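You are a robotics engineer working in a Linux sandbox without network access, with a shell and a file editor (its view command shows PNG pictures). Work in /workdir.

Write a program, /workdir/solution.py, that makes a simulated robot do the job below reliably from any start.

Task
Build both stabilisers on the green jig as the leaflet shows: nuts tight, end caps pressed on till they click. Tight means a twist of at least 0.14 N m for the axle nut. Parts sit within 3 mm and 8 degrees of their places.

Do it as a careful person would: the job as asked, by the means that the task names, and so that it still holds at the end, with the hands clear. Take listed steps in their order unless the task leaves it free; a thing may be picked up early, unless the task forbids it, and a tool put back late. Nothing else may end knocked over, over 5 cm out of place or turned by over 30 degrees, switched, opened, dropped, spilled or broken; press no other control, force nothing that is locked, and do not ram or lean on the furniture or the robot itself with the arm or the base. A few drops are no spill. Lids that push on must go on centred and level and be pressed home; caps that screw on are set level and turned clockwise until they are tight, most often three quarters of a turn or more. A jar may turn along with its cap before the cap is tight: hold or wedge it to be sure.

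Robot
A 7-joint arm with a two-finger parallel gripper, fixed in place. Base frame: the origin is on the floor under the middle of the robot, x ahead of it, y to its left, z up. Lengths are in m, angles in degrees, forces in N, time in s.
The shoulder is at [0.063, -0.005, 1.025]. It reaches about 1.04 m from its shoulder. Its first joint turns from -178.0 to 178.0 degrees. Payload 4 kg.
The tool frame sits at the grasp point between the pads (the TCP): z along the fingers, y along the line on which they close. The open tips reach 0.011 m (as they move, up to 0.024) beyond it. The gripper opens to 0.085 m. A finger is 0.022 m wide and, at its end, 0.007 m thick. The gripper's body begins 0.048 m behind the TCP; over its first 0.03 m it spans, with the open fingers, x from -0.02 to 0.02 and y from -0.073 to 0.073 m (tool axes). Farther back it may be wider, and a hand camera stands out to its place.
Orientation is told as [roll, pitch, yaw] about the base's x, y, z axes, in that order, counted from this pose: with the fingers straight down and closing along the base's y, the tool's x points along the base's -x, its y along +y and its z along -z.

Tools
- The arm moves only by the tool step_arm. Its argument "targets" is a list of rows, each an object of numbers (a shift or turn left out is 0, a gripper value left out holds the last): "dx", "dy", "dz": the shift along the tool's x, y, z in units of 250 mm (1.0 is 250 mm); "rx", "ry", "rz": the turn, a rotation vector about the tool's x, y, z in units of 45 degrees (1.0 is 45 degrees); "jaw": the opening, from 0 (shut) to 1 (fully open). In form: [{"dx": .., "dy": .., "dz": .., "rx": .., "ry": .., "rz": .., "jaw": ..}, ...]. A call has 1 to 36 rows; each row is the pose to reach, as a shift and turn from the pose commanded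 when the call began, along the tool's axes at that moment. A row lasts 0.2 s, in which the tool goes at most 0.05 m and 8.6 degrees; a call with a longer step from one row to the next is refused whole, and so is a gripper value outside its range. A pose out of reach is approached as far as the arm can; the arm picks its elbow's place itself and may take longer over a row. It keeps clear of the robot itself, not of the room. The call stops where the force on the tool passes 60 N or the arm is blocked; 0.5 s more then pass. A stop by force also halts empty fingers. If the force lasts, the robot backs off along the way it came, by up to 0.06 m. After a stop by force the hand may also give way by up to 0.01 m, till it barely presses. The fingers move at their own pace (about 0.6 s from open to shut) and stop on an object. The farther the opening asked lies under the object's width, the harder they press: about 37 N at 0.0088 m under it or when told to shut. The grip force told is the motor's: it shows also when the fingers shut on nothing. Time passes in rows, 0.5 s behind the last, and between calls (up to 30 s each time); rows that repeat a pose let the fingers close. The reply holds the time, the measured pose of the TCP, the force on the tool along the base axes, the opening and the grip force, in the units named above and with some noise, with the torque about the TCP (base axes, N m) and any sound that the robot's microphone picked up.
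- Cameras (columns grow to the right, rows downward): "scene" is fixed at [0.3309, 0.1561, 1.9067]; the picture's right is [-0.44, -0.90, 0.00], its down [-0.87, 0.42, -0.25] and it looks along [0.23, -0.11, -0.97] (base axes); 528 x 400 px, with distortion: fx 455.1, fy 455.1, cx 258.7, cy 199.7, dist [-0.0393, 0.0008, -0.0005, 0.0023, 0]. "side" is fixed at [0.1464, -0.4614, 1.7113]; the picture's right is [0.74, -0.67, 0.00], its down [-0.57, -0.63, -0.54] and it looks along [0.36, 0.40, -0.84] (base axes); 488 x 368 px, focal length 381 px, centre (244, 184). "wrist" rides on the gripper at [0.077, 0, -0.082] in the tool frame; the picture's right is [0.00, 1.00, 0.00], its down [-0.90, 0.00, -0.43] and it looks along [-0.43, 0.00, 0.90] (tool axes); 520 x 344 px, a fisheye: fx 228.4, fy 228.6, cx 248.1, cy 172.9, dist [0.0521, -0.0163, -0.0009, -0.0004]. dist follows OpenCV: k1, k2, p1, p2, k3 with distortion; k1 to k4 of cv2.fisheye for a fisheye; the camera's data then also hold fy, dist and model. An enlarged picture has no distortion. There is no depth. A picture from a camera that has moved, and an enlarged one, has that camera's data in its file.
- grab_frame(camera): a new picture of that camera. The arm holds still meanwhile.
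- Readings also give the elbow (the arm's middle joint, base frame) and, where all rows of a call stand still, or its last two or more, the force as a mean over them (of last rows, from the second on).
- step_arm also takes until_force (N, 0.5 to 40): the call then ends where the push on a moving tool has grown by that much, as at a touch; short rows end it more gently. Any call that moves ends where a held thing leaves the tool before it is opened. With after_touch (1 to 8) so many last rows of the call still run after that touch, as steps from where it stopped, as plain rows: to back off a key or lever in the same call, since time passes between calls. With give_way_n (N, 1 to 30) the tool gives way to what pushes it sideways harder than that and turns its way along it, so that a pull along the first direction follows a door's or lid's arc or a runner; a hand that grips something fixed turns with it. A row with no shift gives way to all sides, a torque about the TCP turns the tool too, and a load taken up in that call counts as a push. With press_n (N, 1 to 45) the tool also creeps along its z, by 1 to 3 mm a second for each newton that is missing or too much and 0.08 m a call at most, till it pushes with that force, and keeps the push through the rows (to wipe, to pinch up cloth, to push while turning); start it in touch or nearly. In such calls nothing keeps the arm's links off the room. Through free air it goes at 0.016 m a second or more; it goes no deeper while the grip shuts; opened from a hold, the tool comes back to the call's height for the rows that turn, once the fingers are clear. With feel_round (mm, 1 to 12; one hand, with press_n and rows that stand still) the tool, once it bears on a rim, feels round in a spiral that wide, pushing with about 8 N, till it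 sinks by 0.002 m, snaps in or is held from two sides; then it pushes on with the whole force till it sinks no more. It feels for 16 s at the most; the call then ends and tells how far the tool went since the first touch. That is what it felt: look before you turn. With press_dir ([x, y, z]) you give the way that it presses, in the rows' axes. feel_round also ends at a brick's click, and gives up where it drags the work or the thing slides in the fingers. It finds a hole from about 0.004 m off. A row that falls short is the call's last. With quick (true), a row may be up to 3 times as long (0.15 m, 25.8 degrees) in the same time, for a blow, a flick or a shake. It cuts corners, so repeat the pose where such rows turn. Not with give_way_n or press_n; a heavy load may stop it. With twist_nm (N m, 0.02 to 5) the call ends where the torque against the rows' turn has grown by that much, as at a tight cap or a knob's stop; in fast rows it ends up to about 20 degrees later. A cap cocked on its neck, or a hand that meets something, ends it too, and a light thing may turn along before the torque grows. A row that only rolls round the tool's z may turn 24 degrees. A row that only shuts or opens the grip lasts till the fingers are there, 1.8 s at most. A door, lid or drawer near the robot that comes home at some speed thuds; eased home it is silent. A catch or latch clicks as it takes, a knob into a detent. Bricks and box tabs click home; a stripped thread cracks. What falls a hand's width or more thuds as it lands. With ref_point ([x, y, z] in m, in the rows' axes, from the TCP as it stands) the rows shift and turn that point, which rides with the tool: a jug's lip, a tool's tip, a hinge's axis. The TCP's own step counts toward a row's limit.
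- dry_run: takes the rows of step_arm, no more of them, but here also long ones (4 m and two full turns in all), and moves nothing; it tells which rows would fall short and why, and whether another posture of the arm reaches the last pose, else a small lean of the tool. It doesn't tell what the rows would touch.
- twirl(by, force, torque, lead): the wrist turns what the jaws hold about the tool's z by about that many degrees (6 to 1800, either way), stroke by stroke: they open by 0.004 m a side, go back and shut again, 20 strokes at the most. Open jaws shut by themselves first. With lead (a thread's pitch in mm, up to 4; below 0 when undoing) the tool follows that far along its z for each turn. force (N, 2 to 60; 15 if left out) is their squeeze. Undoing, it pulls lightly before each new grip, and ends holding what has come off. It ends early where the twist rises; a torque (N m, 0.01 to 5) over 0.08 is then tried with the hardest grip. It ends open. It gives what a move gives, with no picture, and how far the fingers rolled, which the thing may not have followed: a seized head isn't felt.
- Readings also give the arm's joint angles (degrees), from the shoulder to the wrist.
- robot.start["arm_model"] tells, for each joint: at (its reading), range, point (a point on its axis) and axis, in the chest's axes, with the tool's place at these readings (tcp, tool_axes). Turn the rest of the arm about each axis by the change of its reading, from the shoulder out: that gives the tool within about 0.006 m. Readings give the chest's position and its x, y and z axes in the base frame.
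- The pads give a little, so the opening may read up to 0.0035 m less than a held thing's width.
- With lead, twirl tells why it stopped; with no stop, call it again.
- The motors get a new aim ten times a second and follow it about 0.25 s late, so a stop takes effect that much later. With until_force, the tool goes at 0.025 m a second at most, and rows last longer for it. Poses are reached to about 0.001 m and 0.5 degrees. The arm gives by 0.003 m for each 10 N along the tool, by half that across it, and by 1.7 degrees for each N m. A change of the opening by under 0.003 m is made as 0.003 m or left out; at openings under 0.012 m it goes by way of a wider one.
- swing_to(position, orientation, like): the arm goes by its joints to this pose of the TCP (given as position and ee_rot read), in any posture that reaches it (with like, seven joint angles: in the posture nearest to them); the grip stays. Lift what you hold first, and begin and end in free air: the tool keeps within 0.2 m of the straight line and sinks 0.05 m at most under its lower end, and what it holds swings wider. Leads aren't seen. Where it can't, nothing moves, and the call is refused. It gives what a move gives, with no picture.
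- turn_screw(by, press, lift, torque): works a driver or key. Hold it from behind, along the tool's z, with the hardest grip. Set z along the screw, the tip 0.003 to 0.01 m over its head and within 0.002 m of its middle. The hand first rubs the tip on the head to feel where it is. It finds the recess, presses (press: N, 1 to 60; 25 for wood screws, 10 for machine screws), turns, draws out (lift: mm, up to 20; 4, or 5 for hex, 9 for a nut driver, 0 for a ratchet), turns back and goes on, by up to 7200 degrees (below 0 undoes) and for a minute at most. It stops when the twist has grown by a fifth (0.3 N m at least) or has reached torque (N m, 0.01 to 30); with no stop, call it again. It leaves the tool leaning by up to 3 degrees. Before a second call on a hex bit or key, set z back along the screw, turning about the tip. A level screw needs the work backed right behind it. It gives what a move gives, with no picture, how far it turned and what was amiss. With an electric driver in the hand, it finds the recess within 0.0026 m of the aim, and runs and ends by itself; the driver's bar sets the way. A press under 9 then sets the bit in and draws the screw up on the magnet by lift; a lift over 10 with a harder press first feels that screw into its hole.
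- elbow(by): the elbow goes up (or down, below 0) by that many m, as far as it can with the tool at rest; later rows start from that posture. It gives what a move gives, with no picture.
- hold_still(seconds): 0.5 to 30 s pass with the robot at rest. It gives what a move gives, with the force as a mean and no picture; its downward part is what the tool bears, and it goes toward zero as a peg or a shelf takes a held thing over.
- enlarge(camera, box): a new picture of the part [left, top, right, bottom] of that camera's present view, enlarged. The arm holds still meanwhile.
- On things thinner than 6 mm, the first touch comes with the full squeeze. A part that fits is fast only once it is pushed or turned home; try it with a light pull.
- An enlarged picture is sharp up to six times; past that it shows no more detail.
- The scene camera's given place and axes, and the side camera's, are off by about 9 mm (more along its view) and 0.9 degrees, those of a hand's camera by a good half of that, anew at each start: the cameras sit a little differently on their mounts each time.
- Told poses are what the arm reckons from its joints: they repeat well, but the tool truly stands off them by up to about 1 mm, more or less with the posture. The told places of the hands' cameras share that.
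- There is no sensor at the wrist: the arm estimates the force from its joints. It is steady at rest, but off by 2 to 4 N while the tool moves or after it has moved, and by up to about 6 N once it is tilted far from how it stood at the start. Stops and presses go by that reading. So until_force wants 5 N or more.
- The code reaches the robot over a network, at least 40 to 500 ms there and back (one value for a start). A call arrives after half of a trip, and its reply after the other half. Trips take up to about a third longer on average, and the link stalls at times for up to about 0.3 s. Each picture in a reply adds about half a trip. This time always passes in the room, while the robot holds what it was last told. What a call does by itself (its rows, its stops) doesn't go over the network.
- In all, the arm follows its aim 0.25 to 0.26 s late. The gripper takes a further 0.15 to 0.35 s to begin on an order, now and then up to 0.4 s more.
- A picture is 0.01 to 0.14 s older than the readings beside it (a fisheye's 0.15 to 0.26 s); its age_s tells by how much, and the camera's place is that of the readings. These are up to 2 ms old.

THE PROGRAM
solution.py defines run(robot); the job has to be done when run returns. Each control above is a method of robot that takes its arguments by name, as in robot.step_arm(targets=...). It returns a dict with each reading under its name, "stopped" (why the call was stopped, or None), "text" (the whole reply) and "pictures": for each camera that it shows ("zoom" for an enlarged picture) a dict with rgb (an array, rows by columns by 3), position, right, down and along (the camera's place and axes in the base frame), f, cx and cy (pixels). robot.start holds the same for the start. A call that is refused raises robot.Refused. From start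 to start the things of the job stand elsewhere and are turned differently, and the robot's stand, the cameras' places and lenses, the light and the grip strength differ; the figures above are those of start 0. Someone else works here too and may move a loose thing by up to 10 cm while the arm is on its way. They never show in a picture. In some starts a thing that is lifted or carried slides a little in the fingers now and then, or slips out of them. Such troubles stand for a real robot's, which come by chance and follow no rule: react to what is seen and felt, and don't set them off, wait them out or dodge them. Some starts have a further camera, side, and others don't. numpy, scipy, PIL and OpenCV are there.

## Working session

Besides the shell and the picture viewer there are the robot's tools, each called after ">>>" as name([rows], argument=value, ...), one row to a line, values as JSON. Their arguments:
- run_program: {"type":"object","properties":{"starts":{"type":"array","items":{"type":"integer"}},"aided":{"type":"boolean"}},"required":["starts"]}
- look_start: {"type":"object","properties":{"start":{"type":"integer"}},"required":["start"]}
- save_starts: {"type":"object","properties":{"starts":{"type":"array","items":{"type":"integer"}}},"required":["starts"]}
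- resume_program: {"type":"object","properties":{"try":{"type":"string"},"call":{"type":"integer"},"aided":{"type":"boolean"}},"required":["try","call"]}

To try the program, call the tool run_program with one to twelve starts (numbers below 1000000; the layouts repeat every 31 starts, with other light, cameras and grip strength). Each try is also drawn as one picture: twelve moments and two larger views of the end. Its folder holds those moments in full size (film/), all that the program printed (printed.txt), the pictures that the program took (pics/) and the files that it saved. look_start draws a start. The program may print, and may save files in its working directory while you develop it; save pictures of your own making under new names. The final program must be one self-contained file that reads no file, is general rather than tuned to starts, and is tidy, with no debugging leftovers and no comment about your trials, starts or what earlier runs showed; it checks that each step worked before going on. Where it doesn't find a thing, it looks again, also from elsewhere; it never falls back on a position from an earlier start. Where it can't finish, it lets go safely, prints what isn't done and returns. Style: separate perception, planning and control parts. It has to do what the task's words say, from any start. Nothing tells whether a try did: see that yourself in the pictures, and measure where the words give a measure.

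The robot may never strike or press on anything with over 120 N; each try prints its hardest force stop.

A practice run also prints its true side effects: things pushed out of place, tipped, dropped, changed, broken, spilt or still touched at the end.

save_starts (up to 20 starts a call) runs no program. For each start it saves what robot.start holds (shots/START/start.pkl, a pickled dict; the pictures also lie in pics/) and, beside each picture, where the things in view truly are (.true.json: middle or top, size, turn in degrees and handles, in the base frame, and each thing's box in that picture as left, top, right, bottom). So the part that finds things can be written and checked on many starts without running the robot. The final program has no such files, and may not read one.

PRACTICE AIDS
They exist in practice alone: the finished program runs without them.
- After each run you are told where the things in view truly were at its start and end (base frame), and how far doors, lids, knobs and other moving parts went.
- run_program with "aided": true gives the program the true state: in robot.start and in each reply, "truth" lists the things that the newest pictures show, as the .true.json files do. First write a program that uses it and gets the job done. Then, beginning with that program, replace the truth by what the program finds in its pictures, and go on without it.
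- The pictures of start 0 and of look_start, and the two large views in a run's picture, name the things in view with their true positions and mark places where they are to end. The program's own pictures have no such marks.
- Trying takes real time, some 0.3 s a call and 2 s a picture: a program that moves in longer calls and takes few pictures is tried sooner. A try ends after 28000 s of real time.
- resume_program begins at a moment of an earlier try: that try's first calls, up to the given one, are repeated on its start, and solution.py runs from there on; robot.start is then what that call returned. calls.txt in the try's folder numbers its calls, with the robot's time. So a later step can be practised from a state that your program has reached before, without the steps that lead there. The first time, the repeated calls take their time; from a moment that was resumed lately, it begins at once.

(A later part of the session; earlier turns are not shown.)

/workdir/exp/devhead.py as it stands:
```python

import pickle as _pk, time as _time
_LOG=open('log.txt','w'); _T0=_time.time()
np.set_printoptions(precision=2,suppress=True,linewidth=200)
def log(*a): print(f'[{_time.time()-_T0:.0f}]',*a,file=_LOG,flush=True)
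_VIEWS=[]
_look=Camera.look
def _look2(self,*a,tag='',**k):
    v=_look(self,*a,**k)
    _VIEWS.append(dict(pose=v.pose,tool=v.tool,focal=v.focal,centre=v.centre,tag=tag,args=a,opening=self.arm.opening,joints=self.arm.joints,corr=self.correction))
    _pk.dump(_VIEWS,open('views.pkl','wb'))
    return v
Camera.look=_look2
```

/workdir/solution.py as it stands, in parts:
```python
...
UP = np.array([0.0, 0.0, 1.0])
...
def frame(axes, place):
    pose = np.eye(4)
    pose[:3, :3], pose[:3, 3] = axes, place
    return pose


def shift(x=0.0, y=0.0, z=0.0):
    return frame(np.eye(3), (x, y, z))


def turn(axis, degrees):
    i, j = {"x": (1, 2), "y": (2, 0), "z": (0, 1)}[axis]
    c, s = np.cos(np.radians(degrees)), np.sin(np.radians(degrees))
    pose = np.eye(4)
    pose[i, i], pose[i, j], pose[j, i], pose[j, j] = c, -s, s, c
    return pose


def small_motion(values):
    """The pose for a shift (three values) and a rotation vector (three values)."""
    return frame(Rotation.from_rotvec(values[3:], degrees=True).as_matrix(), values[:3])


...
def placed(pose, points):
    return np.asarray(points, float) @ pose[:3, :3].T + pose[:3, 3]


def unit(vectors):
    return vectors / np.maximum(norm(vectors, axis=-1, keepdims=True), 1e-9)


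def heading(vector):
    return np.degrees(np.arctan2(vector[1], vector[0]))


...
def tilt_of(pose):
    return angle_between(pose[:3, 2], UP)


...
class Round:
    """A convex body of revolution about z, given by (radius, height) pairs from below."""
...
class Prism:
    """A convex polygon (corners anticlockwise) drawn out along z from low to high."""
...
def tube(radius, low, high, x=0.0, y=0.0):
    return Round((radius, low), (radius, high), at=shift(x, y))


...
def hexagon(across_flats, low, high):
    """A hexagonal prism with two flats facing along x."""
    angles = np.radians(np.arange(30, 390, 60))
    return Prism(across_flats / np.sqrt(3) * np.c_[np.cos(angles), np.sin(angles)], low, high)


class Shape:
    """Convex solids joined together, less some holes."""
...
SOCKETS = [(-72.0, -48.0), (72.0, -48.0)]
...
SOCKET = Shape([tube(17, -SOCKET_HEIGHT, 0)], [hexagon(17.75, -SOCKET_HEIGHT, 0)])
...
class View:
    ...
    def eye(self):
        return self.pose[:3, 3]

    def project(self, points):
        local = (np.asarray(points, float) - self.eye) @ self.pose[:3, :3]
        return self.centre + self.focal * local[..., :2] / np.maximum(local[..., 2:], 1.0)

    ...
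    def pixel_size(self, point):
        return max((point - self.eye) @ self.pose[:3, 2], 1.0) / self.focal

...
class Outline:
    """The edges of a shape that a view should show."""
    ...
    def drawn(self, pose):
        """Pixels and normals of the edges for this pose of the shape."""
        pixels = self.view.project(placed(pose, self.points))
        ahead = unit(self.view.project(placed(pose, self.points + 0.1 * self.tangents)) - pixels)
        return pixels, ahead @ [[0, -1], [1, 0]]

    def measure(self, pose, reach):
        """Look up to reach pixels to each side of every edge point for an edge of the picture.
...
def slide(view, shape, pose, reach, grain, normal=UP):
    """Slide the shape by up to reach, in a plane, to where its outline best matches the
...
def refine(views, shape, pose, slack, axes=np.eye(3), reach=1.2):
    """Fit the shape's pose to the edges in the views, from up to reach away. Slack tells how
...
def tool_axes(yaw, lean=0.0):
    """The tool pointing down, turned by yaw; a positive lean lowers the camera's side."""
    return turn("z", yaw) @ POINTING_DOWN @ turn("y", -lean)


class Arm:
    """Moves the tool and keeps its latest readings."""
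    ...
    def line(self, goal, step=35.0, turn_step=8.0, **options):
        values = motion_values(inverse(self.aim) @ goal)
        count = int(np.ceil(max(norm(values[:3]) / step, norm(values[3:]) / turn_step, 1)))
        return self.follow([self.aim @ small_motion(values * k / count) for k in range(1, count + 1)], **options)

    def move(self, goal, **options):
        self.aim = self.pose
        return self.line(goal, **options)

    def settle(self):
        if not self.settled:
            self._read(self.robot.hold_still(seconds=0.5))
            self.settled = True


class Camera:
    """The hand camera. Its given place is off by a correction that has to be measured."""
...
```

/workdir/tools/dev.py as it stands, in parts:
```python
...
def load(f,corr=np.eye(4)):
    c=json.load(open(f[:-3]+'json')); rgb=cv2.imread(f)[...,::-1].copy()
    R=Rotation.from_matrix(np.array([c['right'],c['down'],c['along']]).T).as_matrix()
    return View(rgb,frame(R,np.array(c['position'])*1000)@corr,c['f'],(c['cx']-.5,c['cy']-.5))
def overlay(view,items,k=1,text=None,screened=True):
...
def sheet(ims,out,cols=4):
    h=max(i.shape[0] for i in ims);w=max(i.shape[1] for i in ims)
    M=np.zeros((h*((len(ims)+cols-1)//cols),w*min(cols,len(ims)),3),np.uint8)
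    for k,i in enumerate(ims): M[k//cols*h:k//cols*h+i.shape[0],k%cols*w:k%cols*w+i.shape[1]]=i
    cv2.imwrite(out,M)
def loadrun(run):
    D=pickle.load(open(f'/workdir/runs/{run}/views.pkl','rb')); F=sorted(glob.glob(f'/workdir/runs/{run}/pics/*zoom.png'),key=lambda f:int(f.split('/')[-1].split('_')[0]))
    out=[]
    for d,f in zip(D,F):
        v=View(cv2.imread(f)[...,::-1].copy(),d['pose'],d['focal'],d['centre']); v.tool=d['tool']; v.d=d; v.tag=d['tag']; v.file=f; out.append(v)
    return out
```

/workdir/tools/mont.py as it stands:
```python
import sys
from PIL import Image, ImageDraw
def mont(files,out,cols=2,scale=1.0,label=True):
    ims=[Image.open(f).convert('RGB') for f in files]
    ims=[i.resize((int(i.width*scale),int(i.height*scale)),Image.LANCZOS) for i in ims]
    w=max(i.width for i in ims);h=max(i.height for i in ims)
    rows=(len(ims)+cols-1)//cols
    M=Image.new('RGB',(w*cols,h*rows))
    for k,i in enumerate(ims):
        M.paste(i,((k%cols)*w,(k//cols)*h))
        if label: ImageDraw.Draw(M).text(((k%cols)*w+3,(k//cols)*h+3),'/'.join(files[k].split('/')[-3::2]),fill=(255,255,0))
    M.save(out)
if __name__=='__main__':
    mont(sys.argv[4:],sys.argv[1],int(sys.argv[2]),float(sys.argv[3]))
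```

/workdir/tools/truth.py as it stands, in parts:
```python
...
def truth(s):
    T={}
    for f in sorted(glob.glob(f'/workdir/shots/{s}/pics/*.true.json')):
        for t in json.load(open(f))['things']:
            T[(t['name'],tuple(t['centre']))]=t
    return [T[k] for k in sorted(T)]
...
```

View /workdir/tmp/a.png

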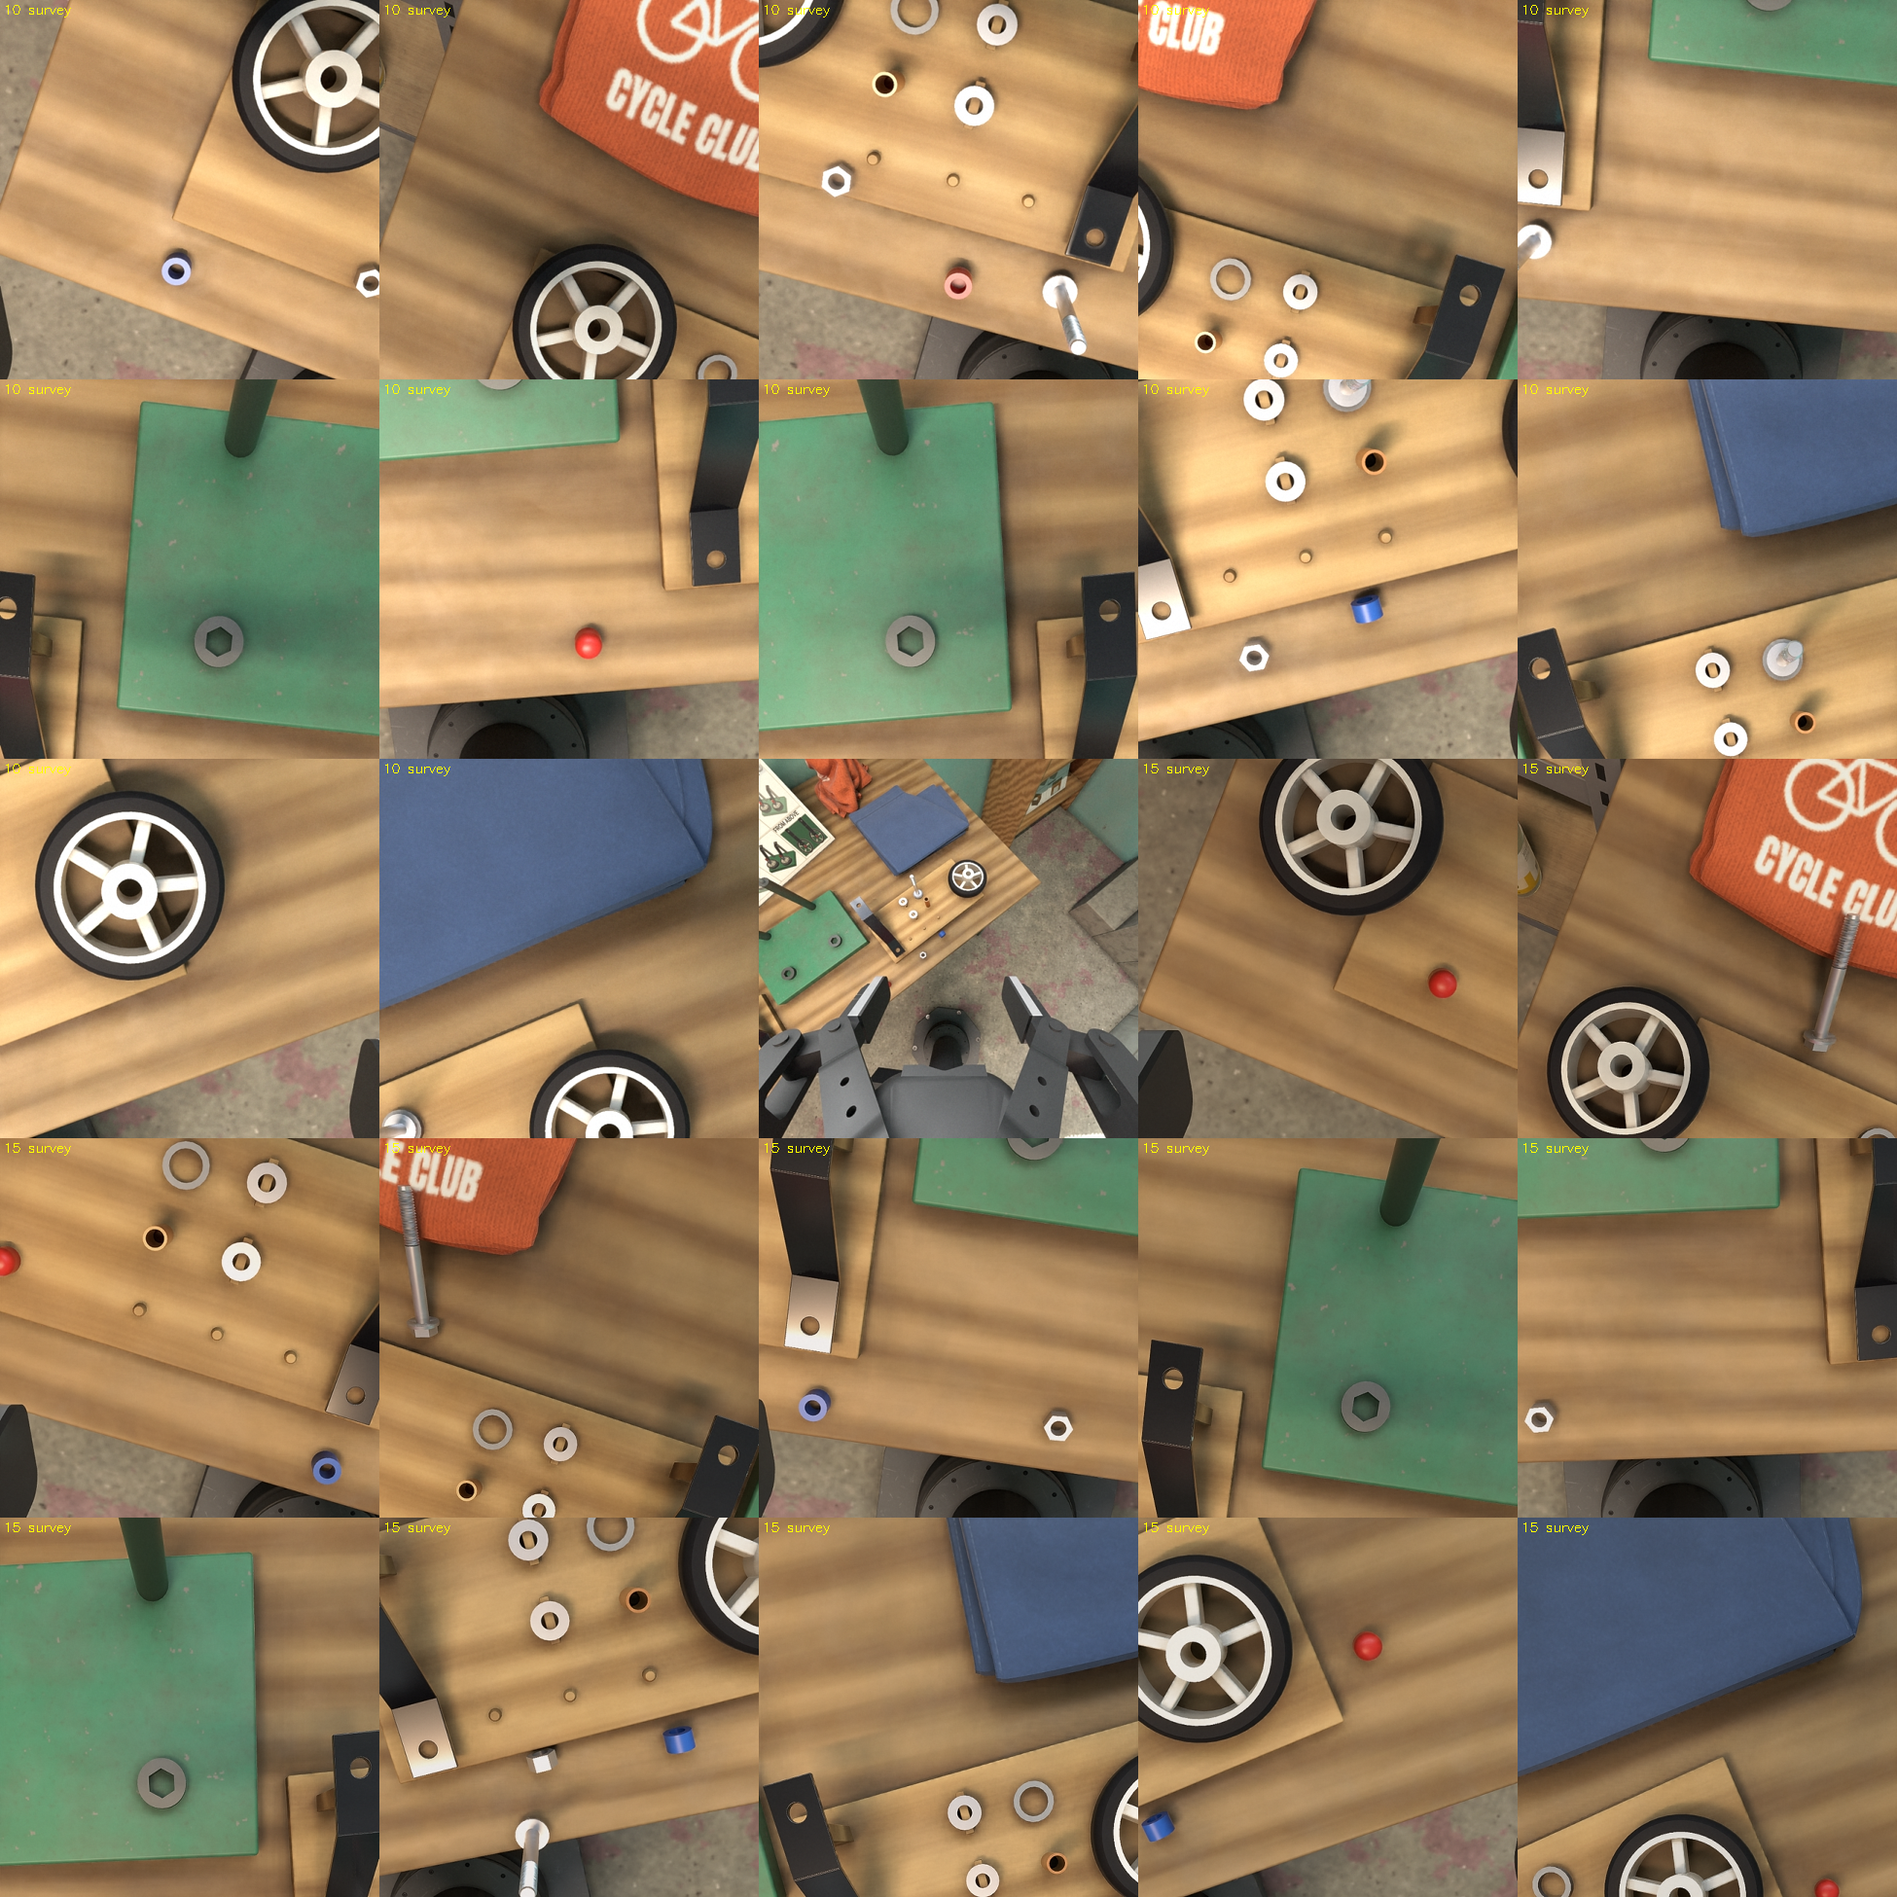

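```bash
cd /workdir
cat >> tools/dev.py <<'EOF'
def truth_pose(t):
    return shift(*(1000*np.array(t['centre'])))@turn('z',t['yaw'])
def calib006(run):
    V=loadrun(run); T=pickle.load(open(f'/workdir/runs/{run}/truth.pkl','rb'))
    j=[t for t in T if 'jig' in t['name']][0]
    J=shift(1000*j['centre'][0],1000*j['centre'][1],762)@turn('z',j['yaw'])
    D=[]
    for i,v in enumerate([v for v in V if v.tag=='cal']):
        m,P=slide(v,SOCKET,J@shift(*SOCKETS[i%2],7.5),15,.7); q,P=refine([v],SOCKET,P,[5,5,5,1,1,5])
        o=Outline(v,SOCKET,P); px,n,off,cl=o.measure(P,3); k=(cl>.5)&(abs(off)<1.5)
        D.append((v,v.pose.copy(),o.points[k],px[k],n[k],i%2))
    def res(x):
        out=[]
        for v,p0,pts,px,n,i in D:
            v.pose=p0@small_motion(x[:6]); P=J@shift(*x[6:9])@turn('z',x[9])@shift(x[10]*(2*i-1),-48,7.5)
            out.append(((v.project(placed(P,pts))-px)*n).sum(1)*v.pixel_size(P[:3,3])); v.pose=p0
        return np.concatenate(out)
    o=least_squares(res,np.r_[np.zeros(10),72])
    print(run,o.x,np.sqrt(np.mean(o.fun**2)))
    for v in V: v.pose=v.pose@small_motion(o.x[:6])
    return V,T,J@shift(*o.x[6:9])@turn('z',o.x[9])
from scipy.spatial import cKDTree
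def fitdims(make,x0,cases,slack=[3,3,3,2,2,5],iters=4,reach=6):
    x=np.array(x0,float); poses=[c[1] for c in cases]
    for it in range(iters):
        S=make(*x); obs=[]
        for i,(vs,_) in enumerate(cases):
            q,poses[i]=refine(vs,S,poses[i],slack)
            for v in vs:
                o=Outline(v,S,poses[i]); px,n,off,cl=o.measure(poses[i],reach if it<iters-2 else 3); obs.append((v,i,px[cl>.5]))
        def res(y):
            S=make(*y[:len(x)]); out=[]
            for v,i,px in obs:
                P=shift(*y[len(x)+3*i:len(x)+3*i+3])@poses[i]
                d,n=Outline(v,S,P,False).drawn(P); k=cKDTree(d).query(px)[1]
                out.append(np.abs(((px-d[k])*n[k]).sum(1)))
            return np.r_[np.concatenate(out),(y[:len(x)]-x0)*.3]
        y0=np.r_[x,np.zeros(3*len(cases))]
        def jac(y):
            r=res(y); return np.array([np.clip((res(y+.01*e)-r)/.01,-20,20) for e in np.eye(len(y))]).T
        o=least_squares(res,y0,jac,loss='soft_l1',f_scale=.7,max_nfev=5); x=o.x[:len(x)]
        poses=[shift(*o.x[len(x)+3*i:len(x)+3*i+3])@p for i,p in enumerate(poses)]
    return x,poses
EOF
cat > tmp/t.py <<'EOF'
exec(open('/workdir/tools/dev.py').read())
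ims=[]
R={s:calib006(f'006_start{s}') for s in (7,10,13,15,19)}
pickle.dump({s:([dict(pose=v.pose) for v in R[s][0]],R[s][2]) for s in R},open('tmp/cal006.pkl','wb'))
for s,tags in ((13,('bolt','bracket','wheel','jig','fing')),(7,('nut',))):
    ims+=[overlay(v,[],k=.9,text=f'{s} {v.tag}') for v in R[s][0] if v.tag in tags]
sheet(ims,'tmp/a.png',4)
EOF
python3 tmp/t.py
```

```text
006_start7 [ 0.6   1.63  1.18 -0.63 -0.05  0.05 -0.48  1.28 -0.58 -0.28 72.08] 0.11026461315681305
006_start10 [ 1.73  3.   -0.61 -0.13  0.17 -0.02  0.53  1.8  -0.41 -0.11 71.99] 0.07087082609860669
006_start13 [ 0.91 -0.29  5.38 -0.2  -0.14  0.67  0.67  0.91 -1.01 -0.72 72.06] 0.08715981173610686
006_start15 [-2.02  4.27 -5.3   0.29 -0.78 -0.08 -1.65  1.8   0.11  0.27 72.05] 0.054284701978084375
006_start19 [ 0.62  5.92  1.87 -0.3   0.1   0.56 -0.88 -0.59 -1.61 -0.43 72.05] 0.11375321442957549
```

View /workdir/tmp/a.png

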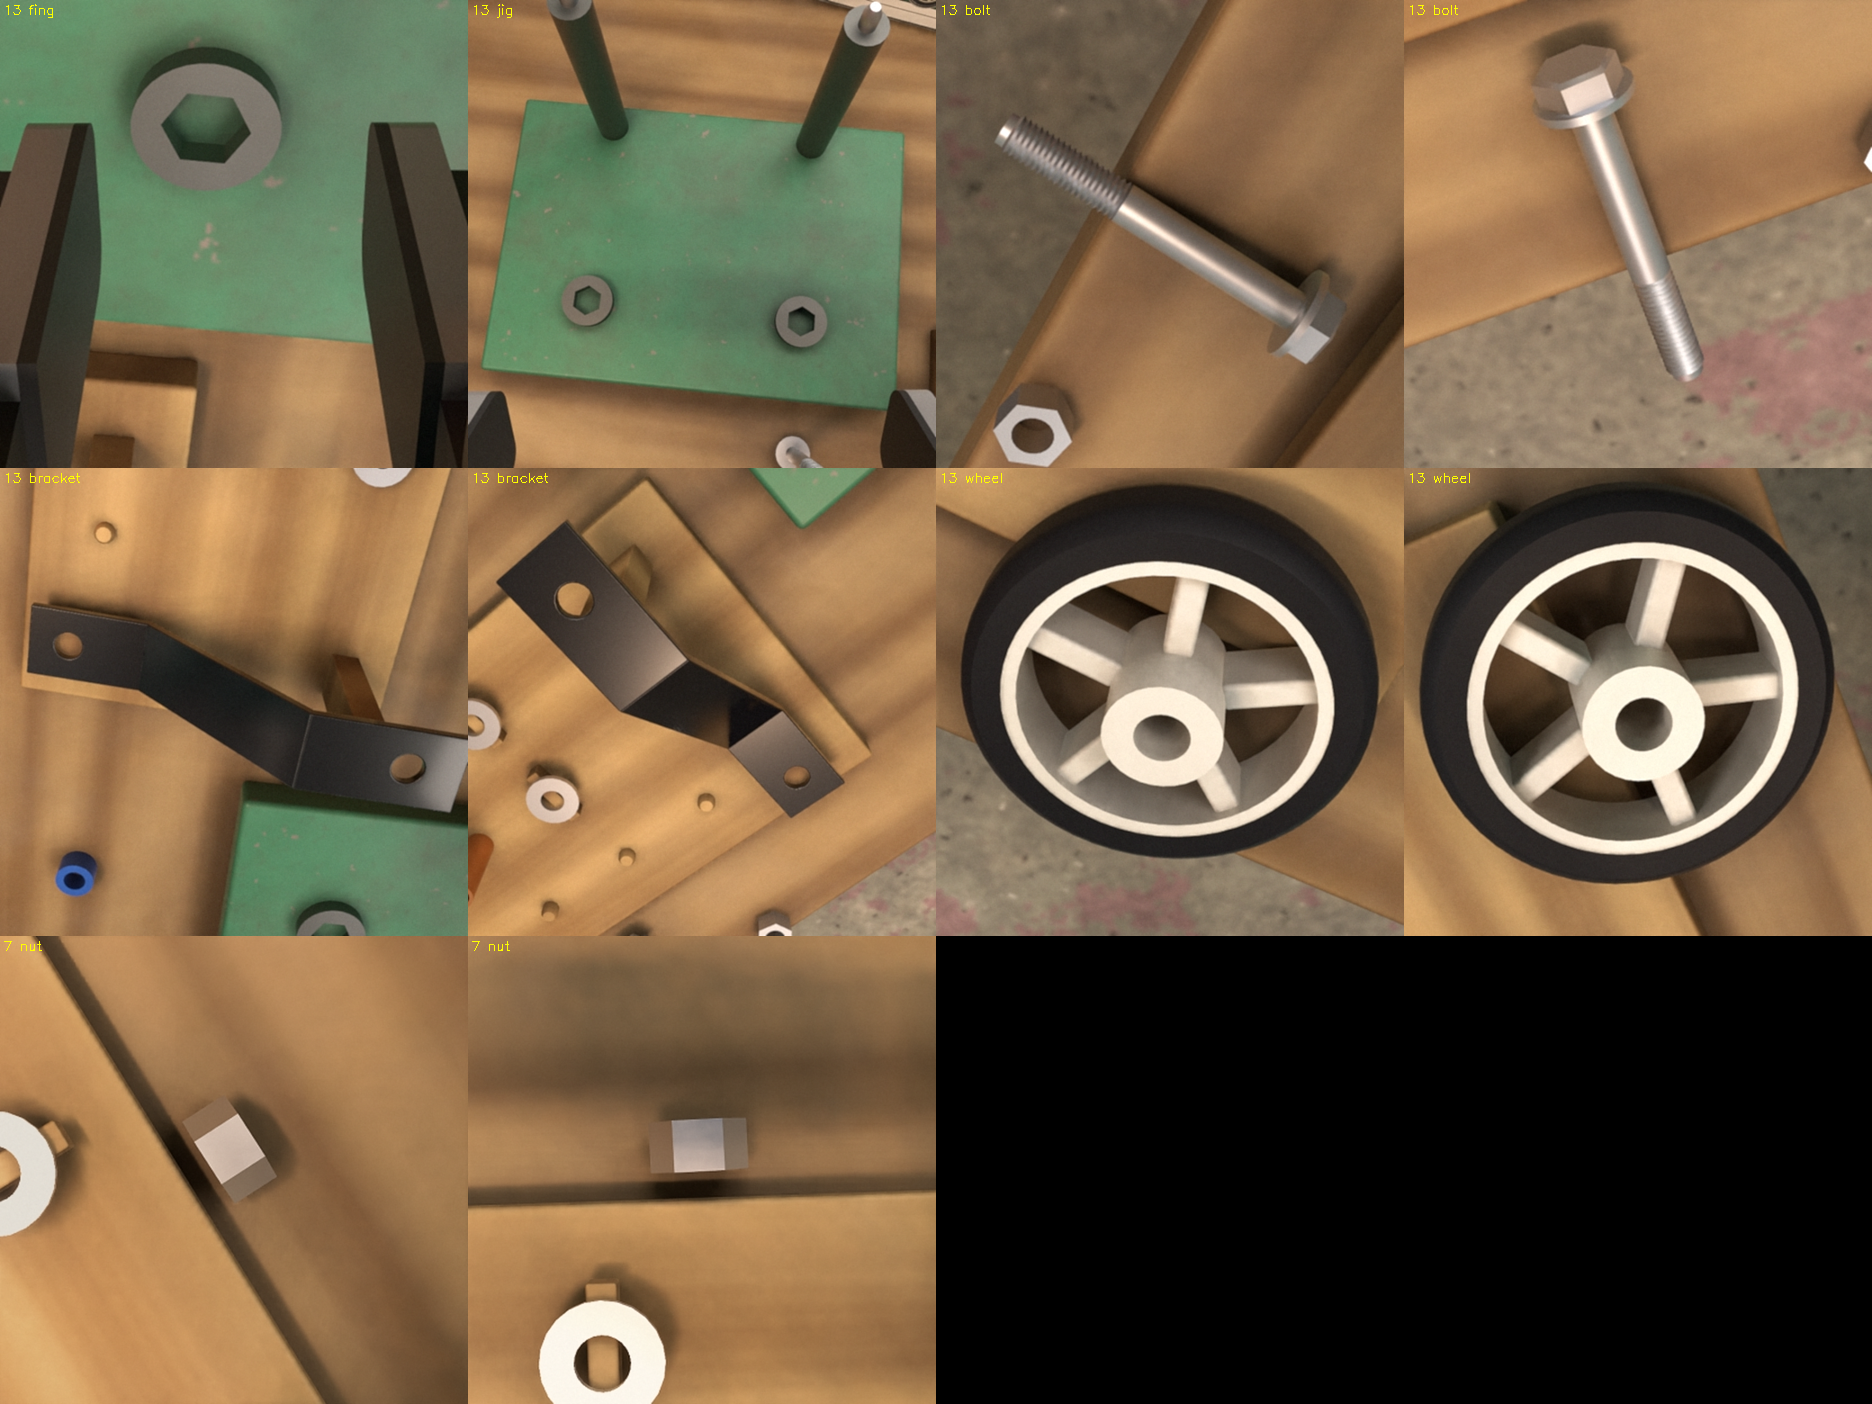

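```bash
cd /workdir && cat >> tools/dev.py <<'EOF'
def run006(s):
    C=pickle.load(open('/workdir/tmp/cal006.pkl','rb'))[s]; V=loadrun(f'006_start{s}')
    for v,d in zip(V,C[0]): v.pose=d['pose']
    return V,pickle.load(open(f'/workdir/runs/006_start{s}/truth.pkl','rb')),C[1]
EOF
cat > tmp/dims.py <<'EOF'
exec(open('/workdir/tools/dev.py').read())
R={s:run006(s) for s in (7,10,13,15,19)}
def ring(ro,ri,h): return Shape([tube(ro,0,h)],[tube(ri,0,h)],.7)
def nut(af,ri,h): return Shape([hexagon(af,0,h)],[tube(ri,0,h)],.7)
def bolt(af,hh,fr,ft,sr,L,tr,ch): return Shape([hexagon(af,0,hh),tube(fr,hh,ft),Round((sr,ft-.5),(sr,L-ch),(tr,L))],step=1)
def wheel(hr,br,H,ri,ro,rh,t1,th,t2,t2h):
    m=H/2
    return Shape([tube(hr,0,H),tube(ro,m-rh,m+rh),Round((t1,m-th),(t2,m-t2h),(t2,m+t2h),(t1,m+th))],[tube(br,0,H)],2)
def bracket(w,t,y0,y1,y2,y3,rise,yh,r0,r1):
    A=frame([[0,0,1],[1,0,0],[0,1,0]],(0,0,0)); k=t*np.tan(np.arctan2(rise,y2-y1)/2)
    return Shape([Prism([(y0,0),(y1,0),(y1-k,t),(y0,t)],-w,w,A),Prism([(y1,0),(y2,rise),(y2-k,rise+t),(y1-k,t)],-w,w,A),Prism([(y2,rise),(y3,rise),(y3,rise+t),(y2-k,rise+t)],-w,w,A)],[tube(r0,0,t),tube(r1,rise,rise+t,0,yh)],2)
M={'bush':(ring,[6.8,5.2,38]),'washer':(ring,[12,5.3,2]),'spacer':(ring,[9.5,5.4,12]),'nut':(nut,[17,5.1,10]),'bolt':(bolt,[17,7,11.5,9,4.9,89,3.8,2]),
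 'wheel':(wheel,[15,7,37,41,45,12,53,12,57.5,6]),'bracket':(bracket,[15,4,-17,32,92,149,60,131,5.7,5.7])}
ims=[]
for n in sys.argv[1:]:
    make,x0=M[n]; cases=[]
    for s,(V,T,J) in R.items():
        vs=[v for v in V if v.tag==n]
        for a,b in zip(vs[::2],vs[1::2]):
            t=[t for t in T if np.allclose(1000*np.array(t['centre']),a.d['args'][0])][0]; S=make(*x0)
            if n=='bolt' and t['tilt']==98: H=[shift(*a.d['args'][0])@turn('z',y)@turn('y',98)@turn('z',r) for y in range(0,360,4) for r in (0,30)]
            elif n=='wheel' and t['tilt']: H=[shift(*a.d['args'][0])@turn('z',y)@turn('y',t['tilt']) for y in range(0,360,15)]
            elif t['tilt']>5: continue
            else: H=[truth_pose(t)@turn('z',y) for y in ((0,30) if n in('nut','bolt') else (0,))]
            m,P=max((slide(a,S,h@shift(*-S.middle),5,.6) for h in H),key=lambda r:r[0])
            q,P=refine([a,b],S,P,[3,3,3,3,3,10],reach=2.5); cases.append(([a,b],P))
    x,poses=fitdims(make,x0,cases[:4]); print(n,x)
    for (vs,_),P in zip(cases,poses):
        print('  ',P[:3,3],tilt_of(P).round(2),heading(P[:3,0]).round(1),refine(vs,make(*x),P,[1]*6)[0].round(2))
    for (vs,_),P in list(zip(cases,poses))[:2 if n in('bolt','wheel','bracket') else 0]: ims+=[overlay(v,[(make(*x),P)]) for v in vs]
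sheet(ims,'tmp/a.png',4)
EOF
time python3 tmp/dims.py bush washer spacer nut bolt wheel bracket
cat > exp/e5.py <<'EOF'
def run(robot):
    arm=Arm(robot); cam=Camera(robot,arm)
    c=robot.start['pictures']['scene']; C=1000*np.array(c['position']); log(C)
    def shot(P,r):
        q=np.array([c['right'],c['down'],c['along']])@(P-C); u=c['cx']+c['f']*q[0]/q[2]; v=c['cy']+c['f']*q[1]/q[2]; h=c['f']*r/q[2]
        arm.settle(); robot.enlarge(camera='scene',box=[int(max(0,u-h)),int(max(0,v-h)),int(u+h),int(v+h)])
        G.append((arm.pose,arm.opening)); _pk.dump(G,open('grip.pkl','wb'))
    G=[]
    P=np.array([420,200,900.])
    arm.move(shift(*arm.pose[:2,3],1000)@tool_axes(-60))
    for side in (0,1):
        d=unit(C-P); z=unit(-UP+d*(d@UP))
        x=d if side==0 else np.cross(d,z)
        if side==1 and x@P<0: x=-x
        arm.move(frame(np.c_[x,np.cross(z,x),z],P)); log(arm.stopped,arm.joints)
        for w in ((85,30,0) if side==0 else (0,)):
            arm.line(arm.aim,opening=w)
            shot(placed(arm.pose,[0,0,-70]),120)
            if w<40: shot(placed(arm.pose,[0,0,0]),35)
EOF
cat src/*.py exp/devhead.py exp/e5.py > solution.py
```

```text
bush [ 6.95  5.3  37.83]
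   [659.93 208.25 751.97] 0.21 -57.5 0.86
   [162.   609.81 751.98] 0.36 -32.6 0.84
   [616.04 154.88 751.7 ] 1.28 -54.8 0.53
   [128.76 637.22 753.31] 1.21 -37.2 0.61
washer [11.99  5.4   2.48]
   [624.13 245.97 760.87] 0.59 -47.0 0.87
   [234.04 608.45 760.69] 0.2 -45.2 0.84
   [158.15 611.88 760.62] 0.59 -46.2 0.51
   [164.32 599.97 761.56] 0.1 -45.8 0.63
spacer [ 9.49  5.42 11.94]
   [147.23 536.61 739.67] 0.2 -132.9 0.85
   [277.   413.49 739.04] 1.41 176.4 0.63
   [149.44 446.71 739.87] 0.63 -20.0 0.8
   [306.63 383.7  738.61] 0.3 -4.8 0.76
nut [17.16  5.25  9.85]
   [100.24 573.83 751.97] 0.11 141.5 0.76
   [ 70.34 500.35 739.35] 1.98 154.2 0.56
   [273.24 335.88 740.53] 0.14 -70.9 0.48
bolt [17.06  8.01 11.47  9.97  4.89 89.89  3.96  2.5 ]
   [615.14 294.85 753.02] 0.4 126.7 0.58
   [187.63 435.8  738.67] 0.13 -4.6 0.74
   [ 61.48 577.05 752.75] 98.0 100.5 0.52
   [451.24 126.46 740.38] 0.23 50.7 0.58
wheel [15.04  7.01 36.99 41.   44.94 11.95 53.01 11.96 57.45  6.  ]
   [617.45  23.24 745.39] 11.06 -132.4 0.33
   [684.12 102.65 747.2 ] 0.69 -43.1 0.53
   [654.12 134.89 746.13] 0.54 -47.4 0.44
bracket [ 14.87   3.55 -16.13  31.74  93.27 149.44  60.34 129.49   5.61   5.93]
   [227.59 532.38 764.85] 0.64 -46.2 0.78
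   [225.14 465.25 763.47] 0.23 -45.1 0.8
   [179.35 504.46 764.77] 0.45 -48.3 0.67
   [188.96 491.02 764.2 ] 0.23 -45.6 0.76
real	1m3.267s
user	1m11.879s
sys	0m0.560s
```

View /workdir/tmp/a.png

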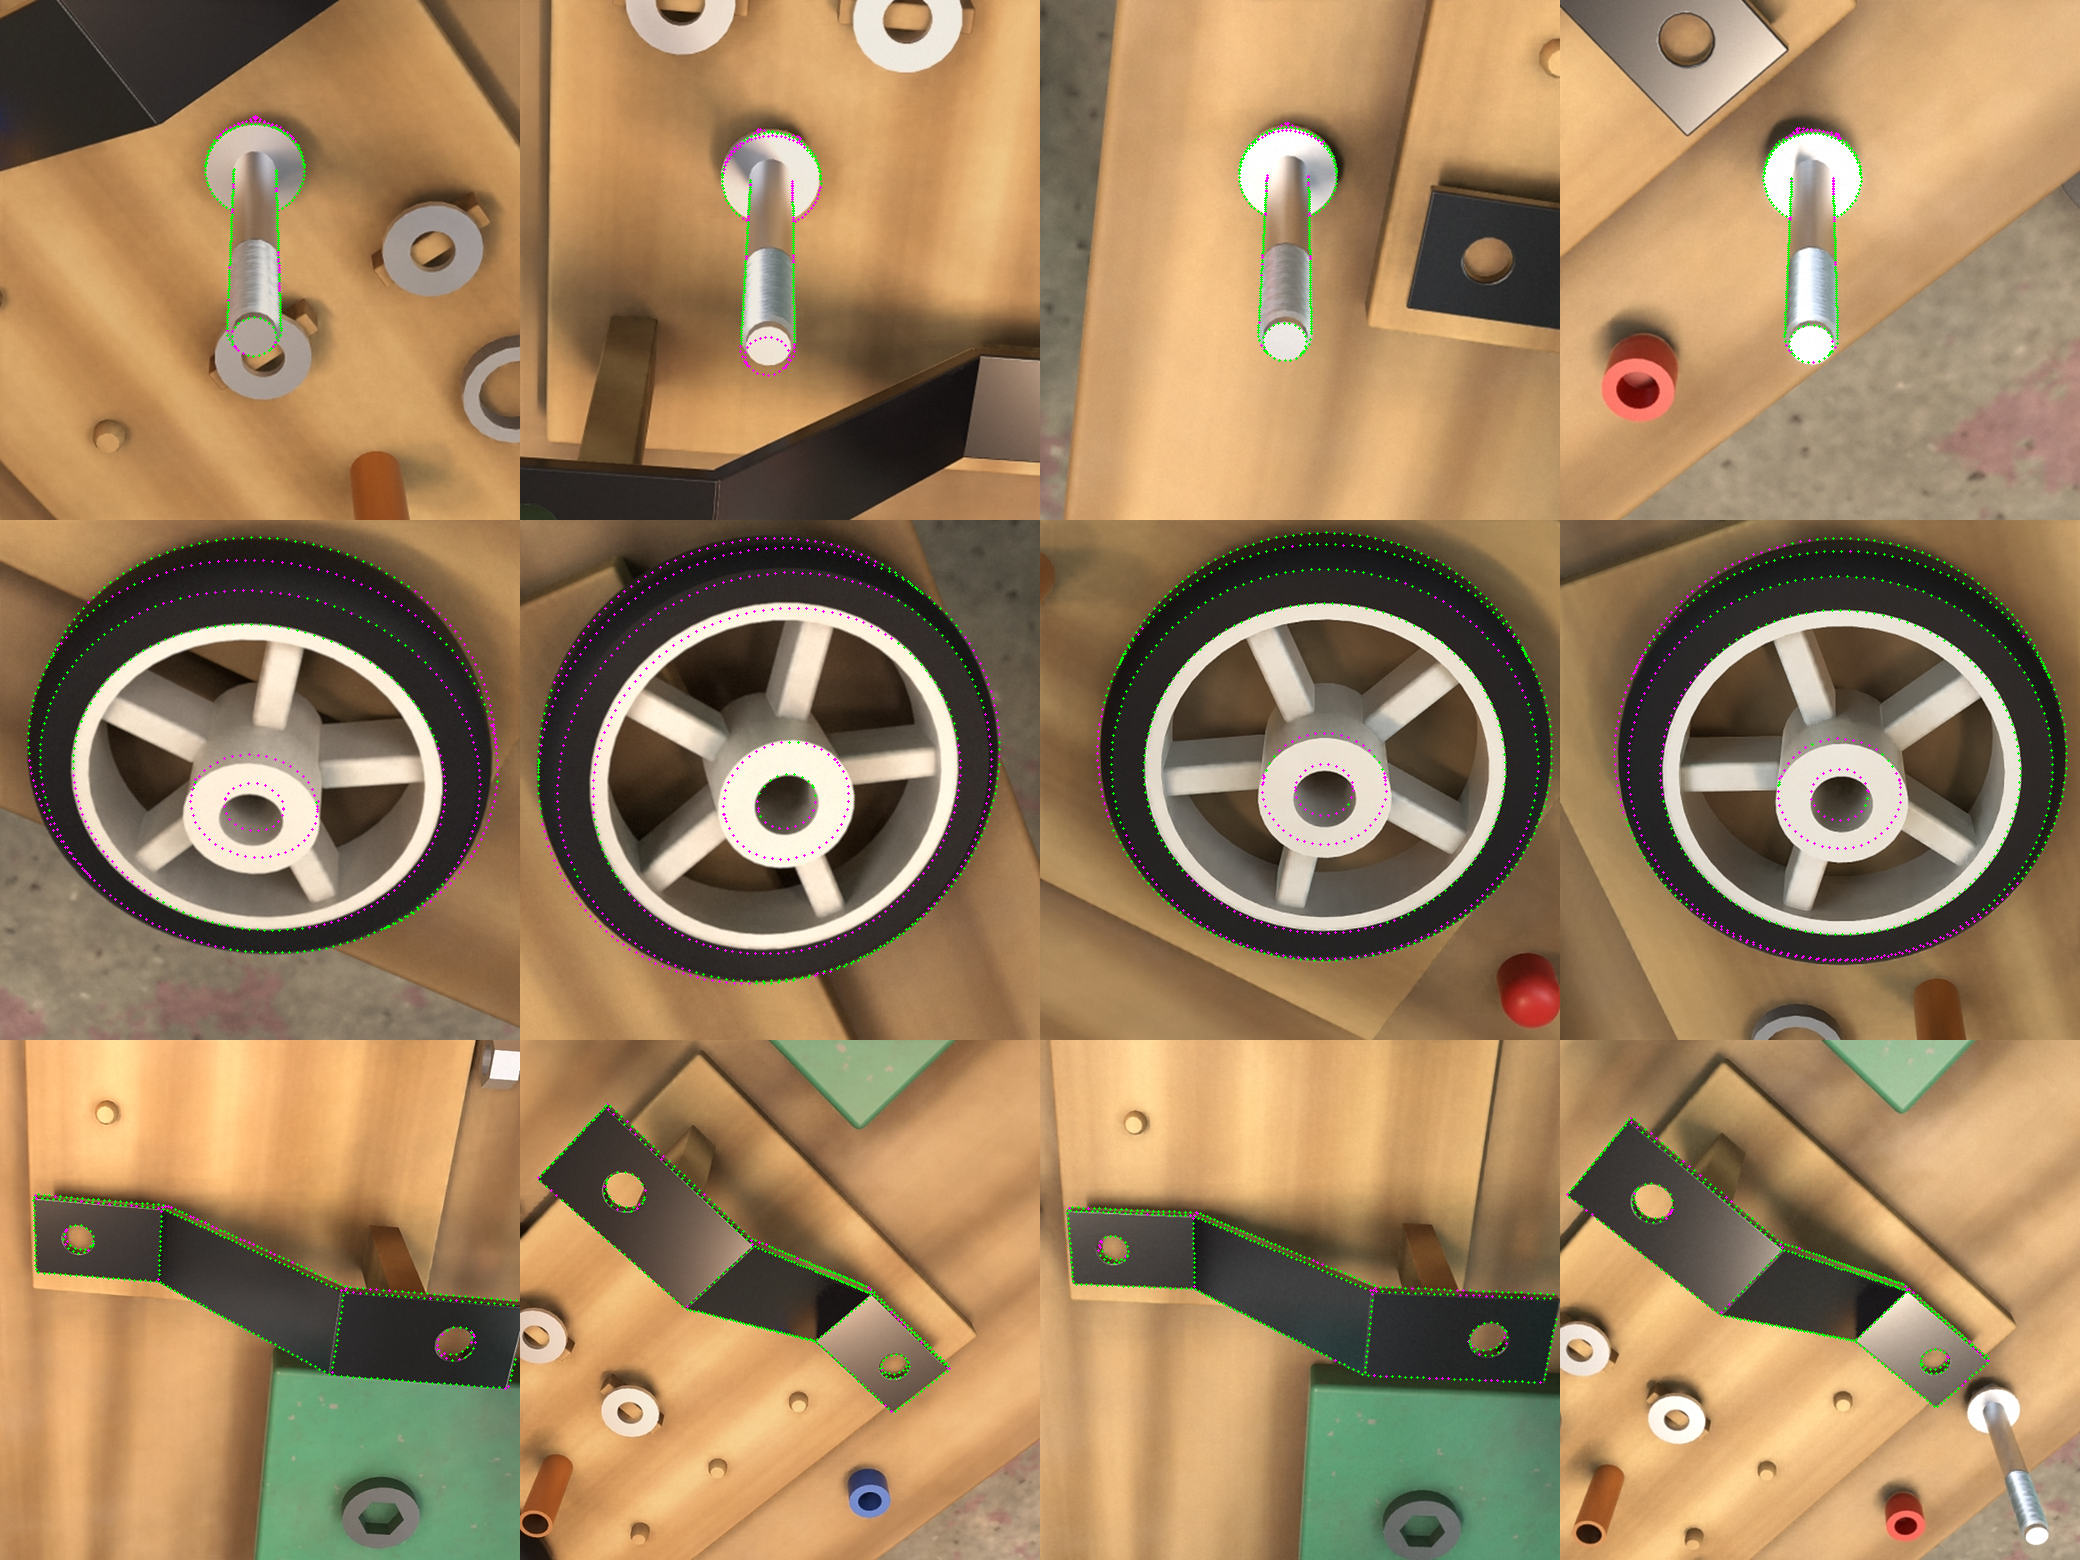

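>>> run_program(starts=[3], aided=true)

```text
start 3: the program ran to its end; ended at 19 s after 18 calls; force stops 0; side effects: none; picture: runs/007_start3/film.png
truly, at the start (base frame, m): stabiliser jig middle [0.456, 0.484, 0.818], turned -45.0 degrees; axle bolt middle [0.067, 0.644, 0.796], turned 57.0 degrees; brass bush middle [0.115, 0.66, 0.771], turned -46.0 degrees; stabiliser wheel middle [-0.024, 0.697, 0.77], turned -118.0 degrees; wide washer middle [0.188, 0.658, 0.762], turned -46.0 degrees; wide washer middle [0.152, 0.623, 0.762], turned -46.0 degrees; spacer middle [0.198, 0.605, 0.758], turned 54.0 degrees; cranked bracket middle [0.225, 0.561, 0.796], turned -46.0 degrees; axle bolt middle [0.755, 0.03, 0.784], turned -66.0 degrees; brass bush middle [0.627, 0.171, 0.771], turned -43.0 degrees; stabiliser wheel middle [0.636, 0.054, 0.77], turned 41.0 degrees; wide washer middle [0.624, 0.243, 0.762], turned -43.0 degrees; wide washer middle [0.59, 0.207, 0.762], turned -43.0 degrees; spacer middle [0.452, 0.164, 0.746], turned 12.0 degrees; cranked bracket middle [0.527, 0.278, 0.796], turned -43.0 degrees; axle nut middle [0.135, 0.468, 0.745], turned -4.0 degrees
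truly, at the end (base frame, m): stabiliser jig middle [0.456, 0.484, 0.818], turned -45.0 degrees; axle bolt middle [0.067, 0.644, 0.796], turned 57.0 degrees; brass bush middle [0.115, 0.66, 0.771], turned -46.0 degrees; stabiliser wheel middle [-0.024, 0.697, 0.77], turned -118.0 degrees; wide washer middle [0.188, 0.658, 0.762], turned -46.0 degrees; wide washer middle [0.152, 0.623, 0.762], turned -46.0 degrees; spacer middle [0.198, 0.605, 0.758], turned 54.0 degrees; cranked bracket middle [0.225, 0.561, 0.796], turned -46.0 degrees; axle bolt middle [0.755, 0.03, 0.784], turned -66.0 degrees; brass bush middle [0.627, 0.171, 0.771], turned -43.0 degrees; stabiliser wheel middle [0.636, 0.054, 0.77], turned 41.0 degrees; wide washer middle [0.624, 0.243, 0.762], turned -43.0 degrees; wide washer middle [0.59, 0.207, 0.762], turned -43.0 degrees; spacer middle [0.452, 0.164, 0.746], turned 12.0 degrees; cranked bracket middle [0.527, 0.278, 0.796], turned -43.0 degrees; axle nut middle [0.135, 0.468, 0.745], turned -4.0 degrees
```

```bash
cd /workdir && cat runs/007_start3/log.txt; cat > tmp/t.py <<'EOF'
exec(open('/workdir/tools/dev.py').read())
G=pickle.load(open('runs/007_start3/grip.pkl','rb')); F=sorted(glob.glob('runs/007_start3/pics/*zoom.png'))
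ims=[]
for i,(f,(T,w)) in enumerate(zip(F,G)):
    v=load(f); small=i in(2,4,6); ax=1 if i<5 else 0
    if i==4: continue
    r,zc,g=(40,0,10) if small else (130,-80,20); N=600
    a,z=np.meshgrid(np.linspace(-r,r,N),np.linspace(zc-r,zc+r,N)); P=np.zeros((N,N,3)); P[...,ax]=a; P[...,2]=z
    px=v.project(placed(T,P)).astype(np.float32); im=cv2.remap(v.rgb[...,::-1],px[...,0],px[...,1],cv2.INTER_CUBIC)
    im=(255*(im/255.)**.55).astype(np.uint8)
    for k in range(-300,300,g):
        u=int((k+r)/(2*r)*(N-1)); y=int((k-zc+r)/(2*r)*(N-1))
        if 0<=u<N: im[::3,u]=(0,255,255); cv2.putText(im,str(k),(u,N-3),0,.35,(255,255,255))
        if 0<=y<N: im[y,::3]=(0,255,255); cv2.putText(im,str(k),(0,y),0,.35,(255,255,255))
    ims.append(im)
sheet(ims,'tmp/a.png',3)
EOF
python3 tmp/t.py
python3 - <<'EOF'
import re
s=open('/workdir/tmp/dims.py').read()
s=s.replace("return Shape([tube(hr,0,H),tube(ro,m-rh,m+rh),Round((t1,m-th),(t2,m-t2h),(t2,m+t2h),(t1,m+th))],[tube(br,0,H)],2)","return Shape([tube(hr,0,H),tube(ri,m-rh,m+rh),tube(ro,m-rh,m+rh),Round((t1,m-rh),(t2,m-t2h),(t2,m+t2h),(t1,m+rh))],[tube(br,0,H)],1.5)")
s=s.replace("[15,7,37,41,45,12,53,12,57.5,6]","[15,7.4,37,40.5,44,11,52,12,57.5,5]").replace("[17,7,11.5,9,4.9,89,3.8,2]","[17,7,11.5,9,4.9,89,4,1]").replace("if n=='bolt' and t['tilt']==98:","if s in(7,13): continue\n            if n=='bolt' and t['tilt']==98:").replace("[3,3,3,3,3,10],reach=2.5","[3,3,.05,1,1,10],reach=1.5").replace("('bolt','wheel','bracket') else","('bolt','wheel') else")
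open('/workdir/tmp/dims.py','w').write(s.replace("tmp/a.png","tmp/b.png"))
EOF
python3 tmp/dims.py bolt wheel
```

```text
[0] [ 709.8 -605.4 1137.6]
[6] None [   1.1   76.3 -105.3   99.3   73.7  117.5  175.5]
[18] None [   1.1   76.2 -105.2   99.4   73.5  117.5  175.4]
bolt [17.07  7.22 11.51  8.57  4.9  88.62  4.02  0.56]
   [187.5  435.84 739.8 ] 0.0 -4.8 0.73
   [451.49 126.08 738.9 ] 0.14 52.7 0.58
   [456.88 130.1  739.5 ] 1.01 -113.0 0.7
wheel [15.97  7.49 46.09 40.81 44.93 10.66 52.87 12.   57.42  5.96]
   [683.97 102.95 743.31] 0.28 -44.0 0.67
   [654.17 134.82 741.53] 0.54 -40.9 0.55
```

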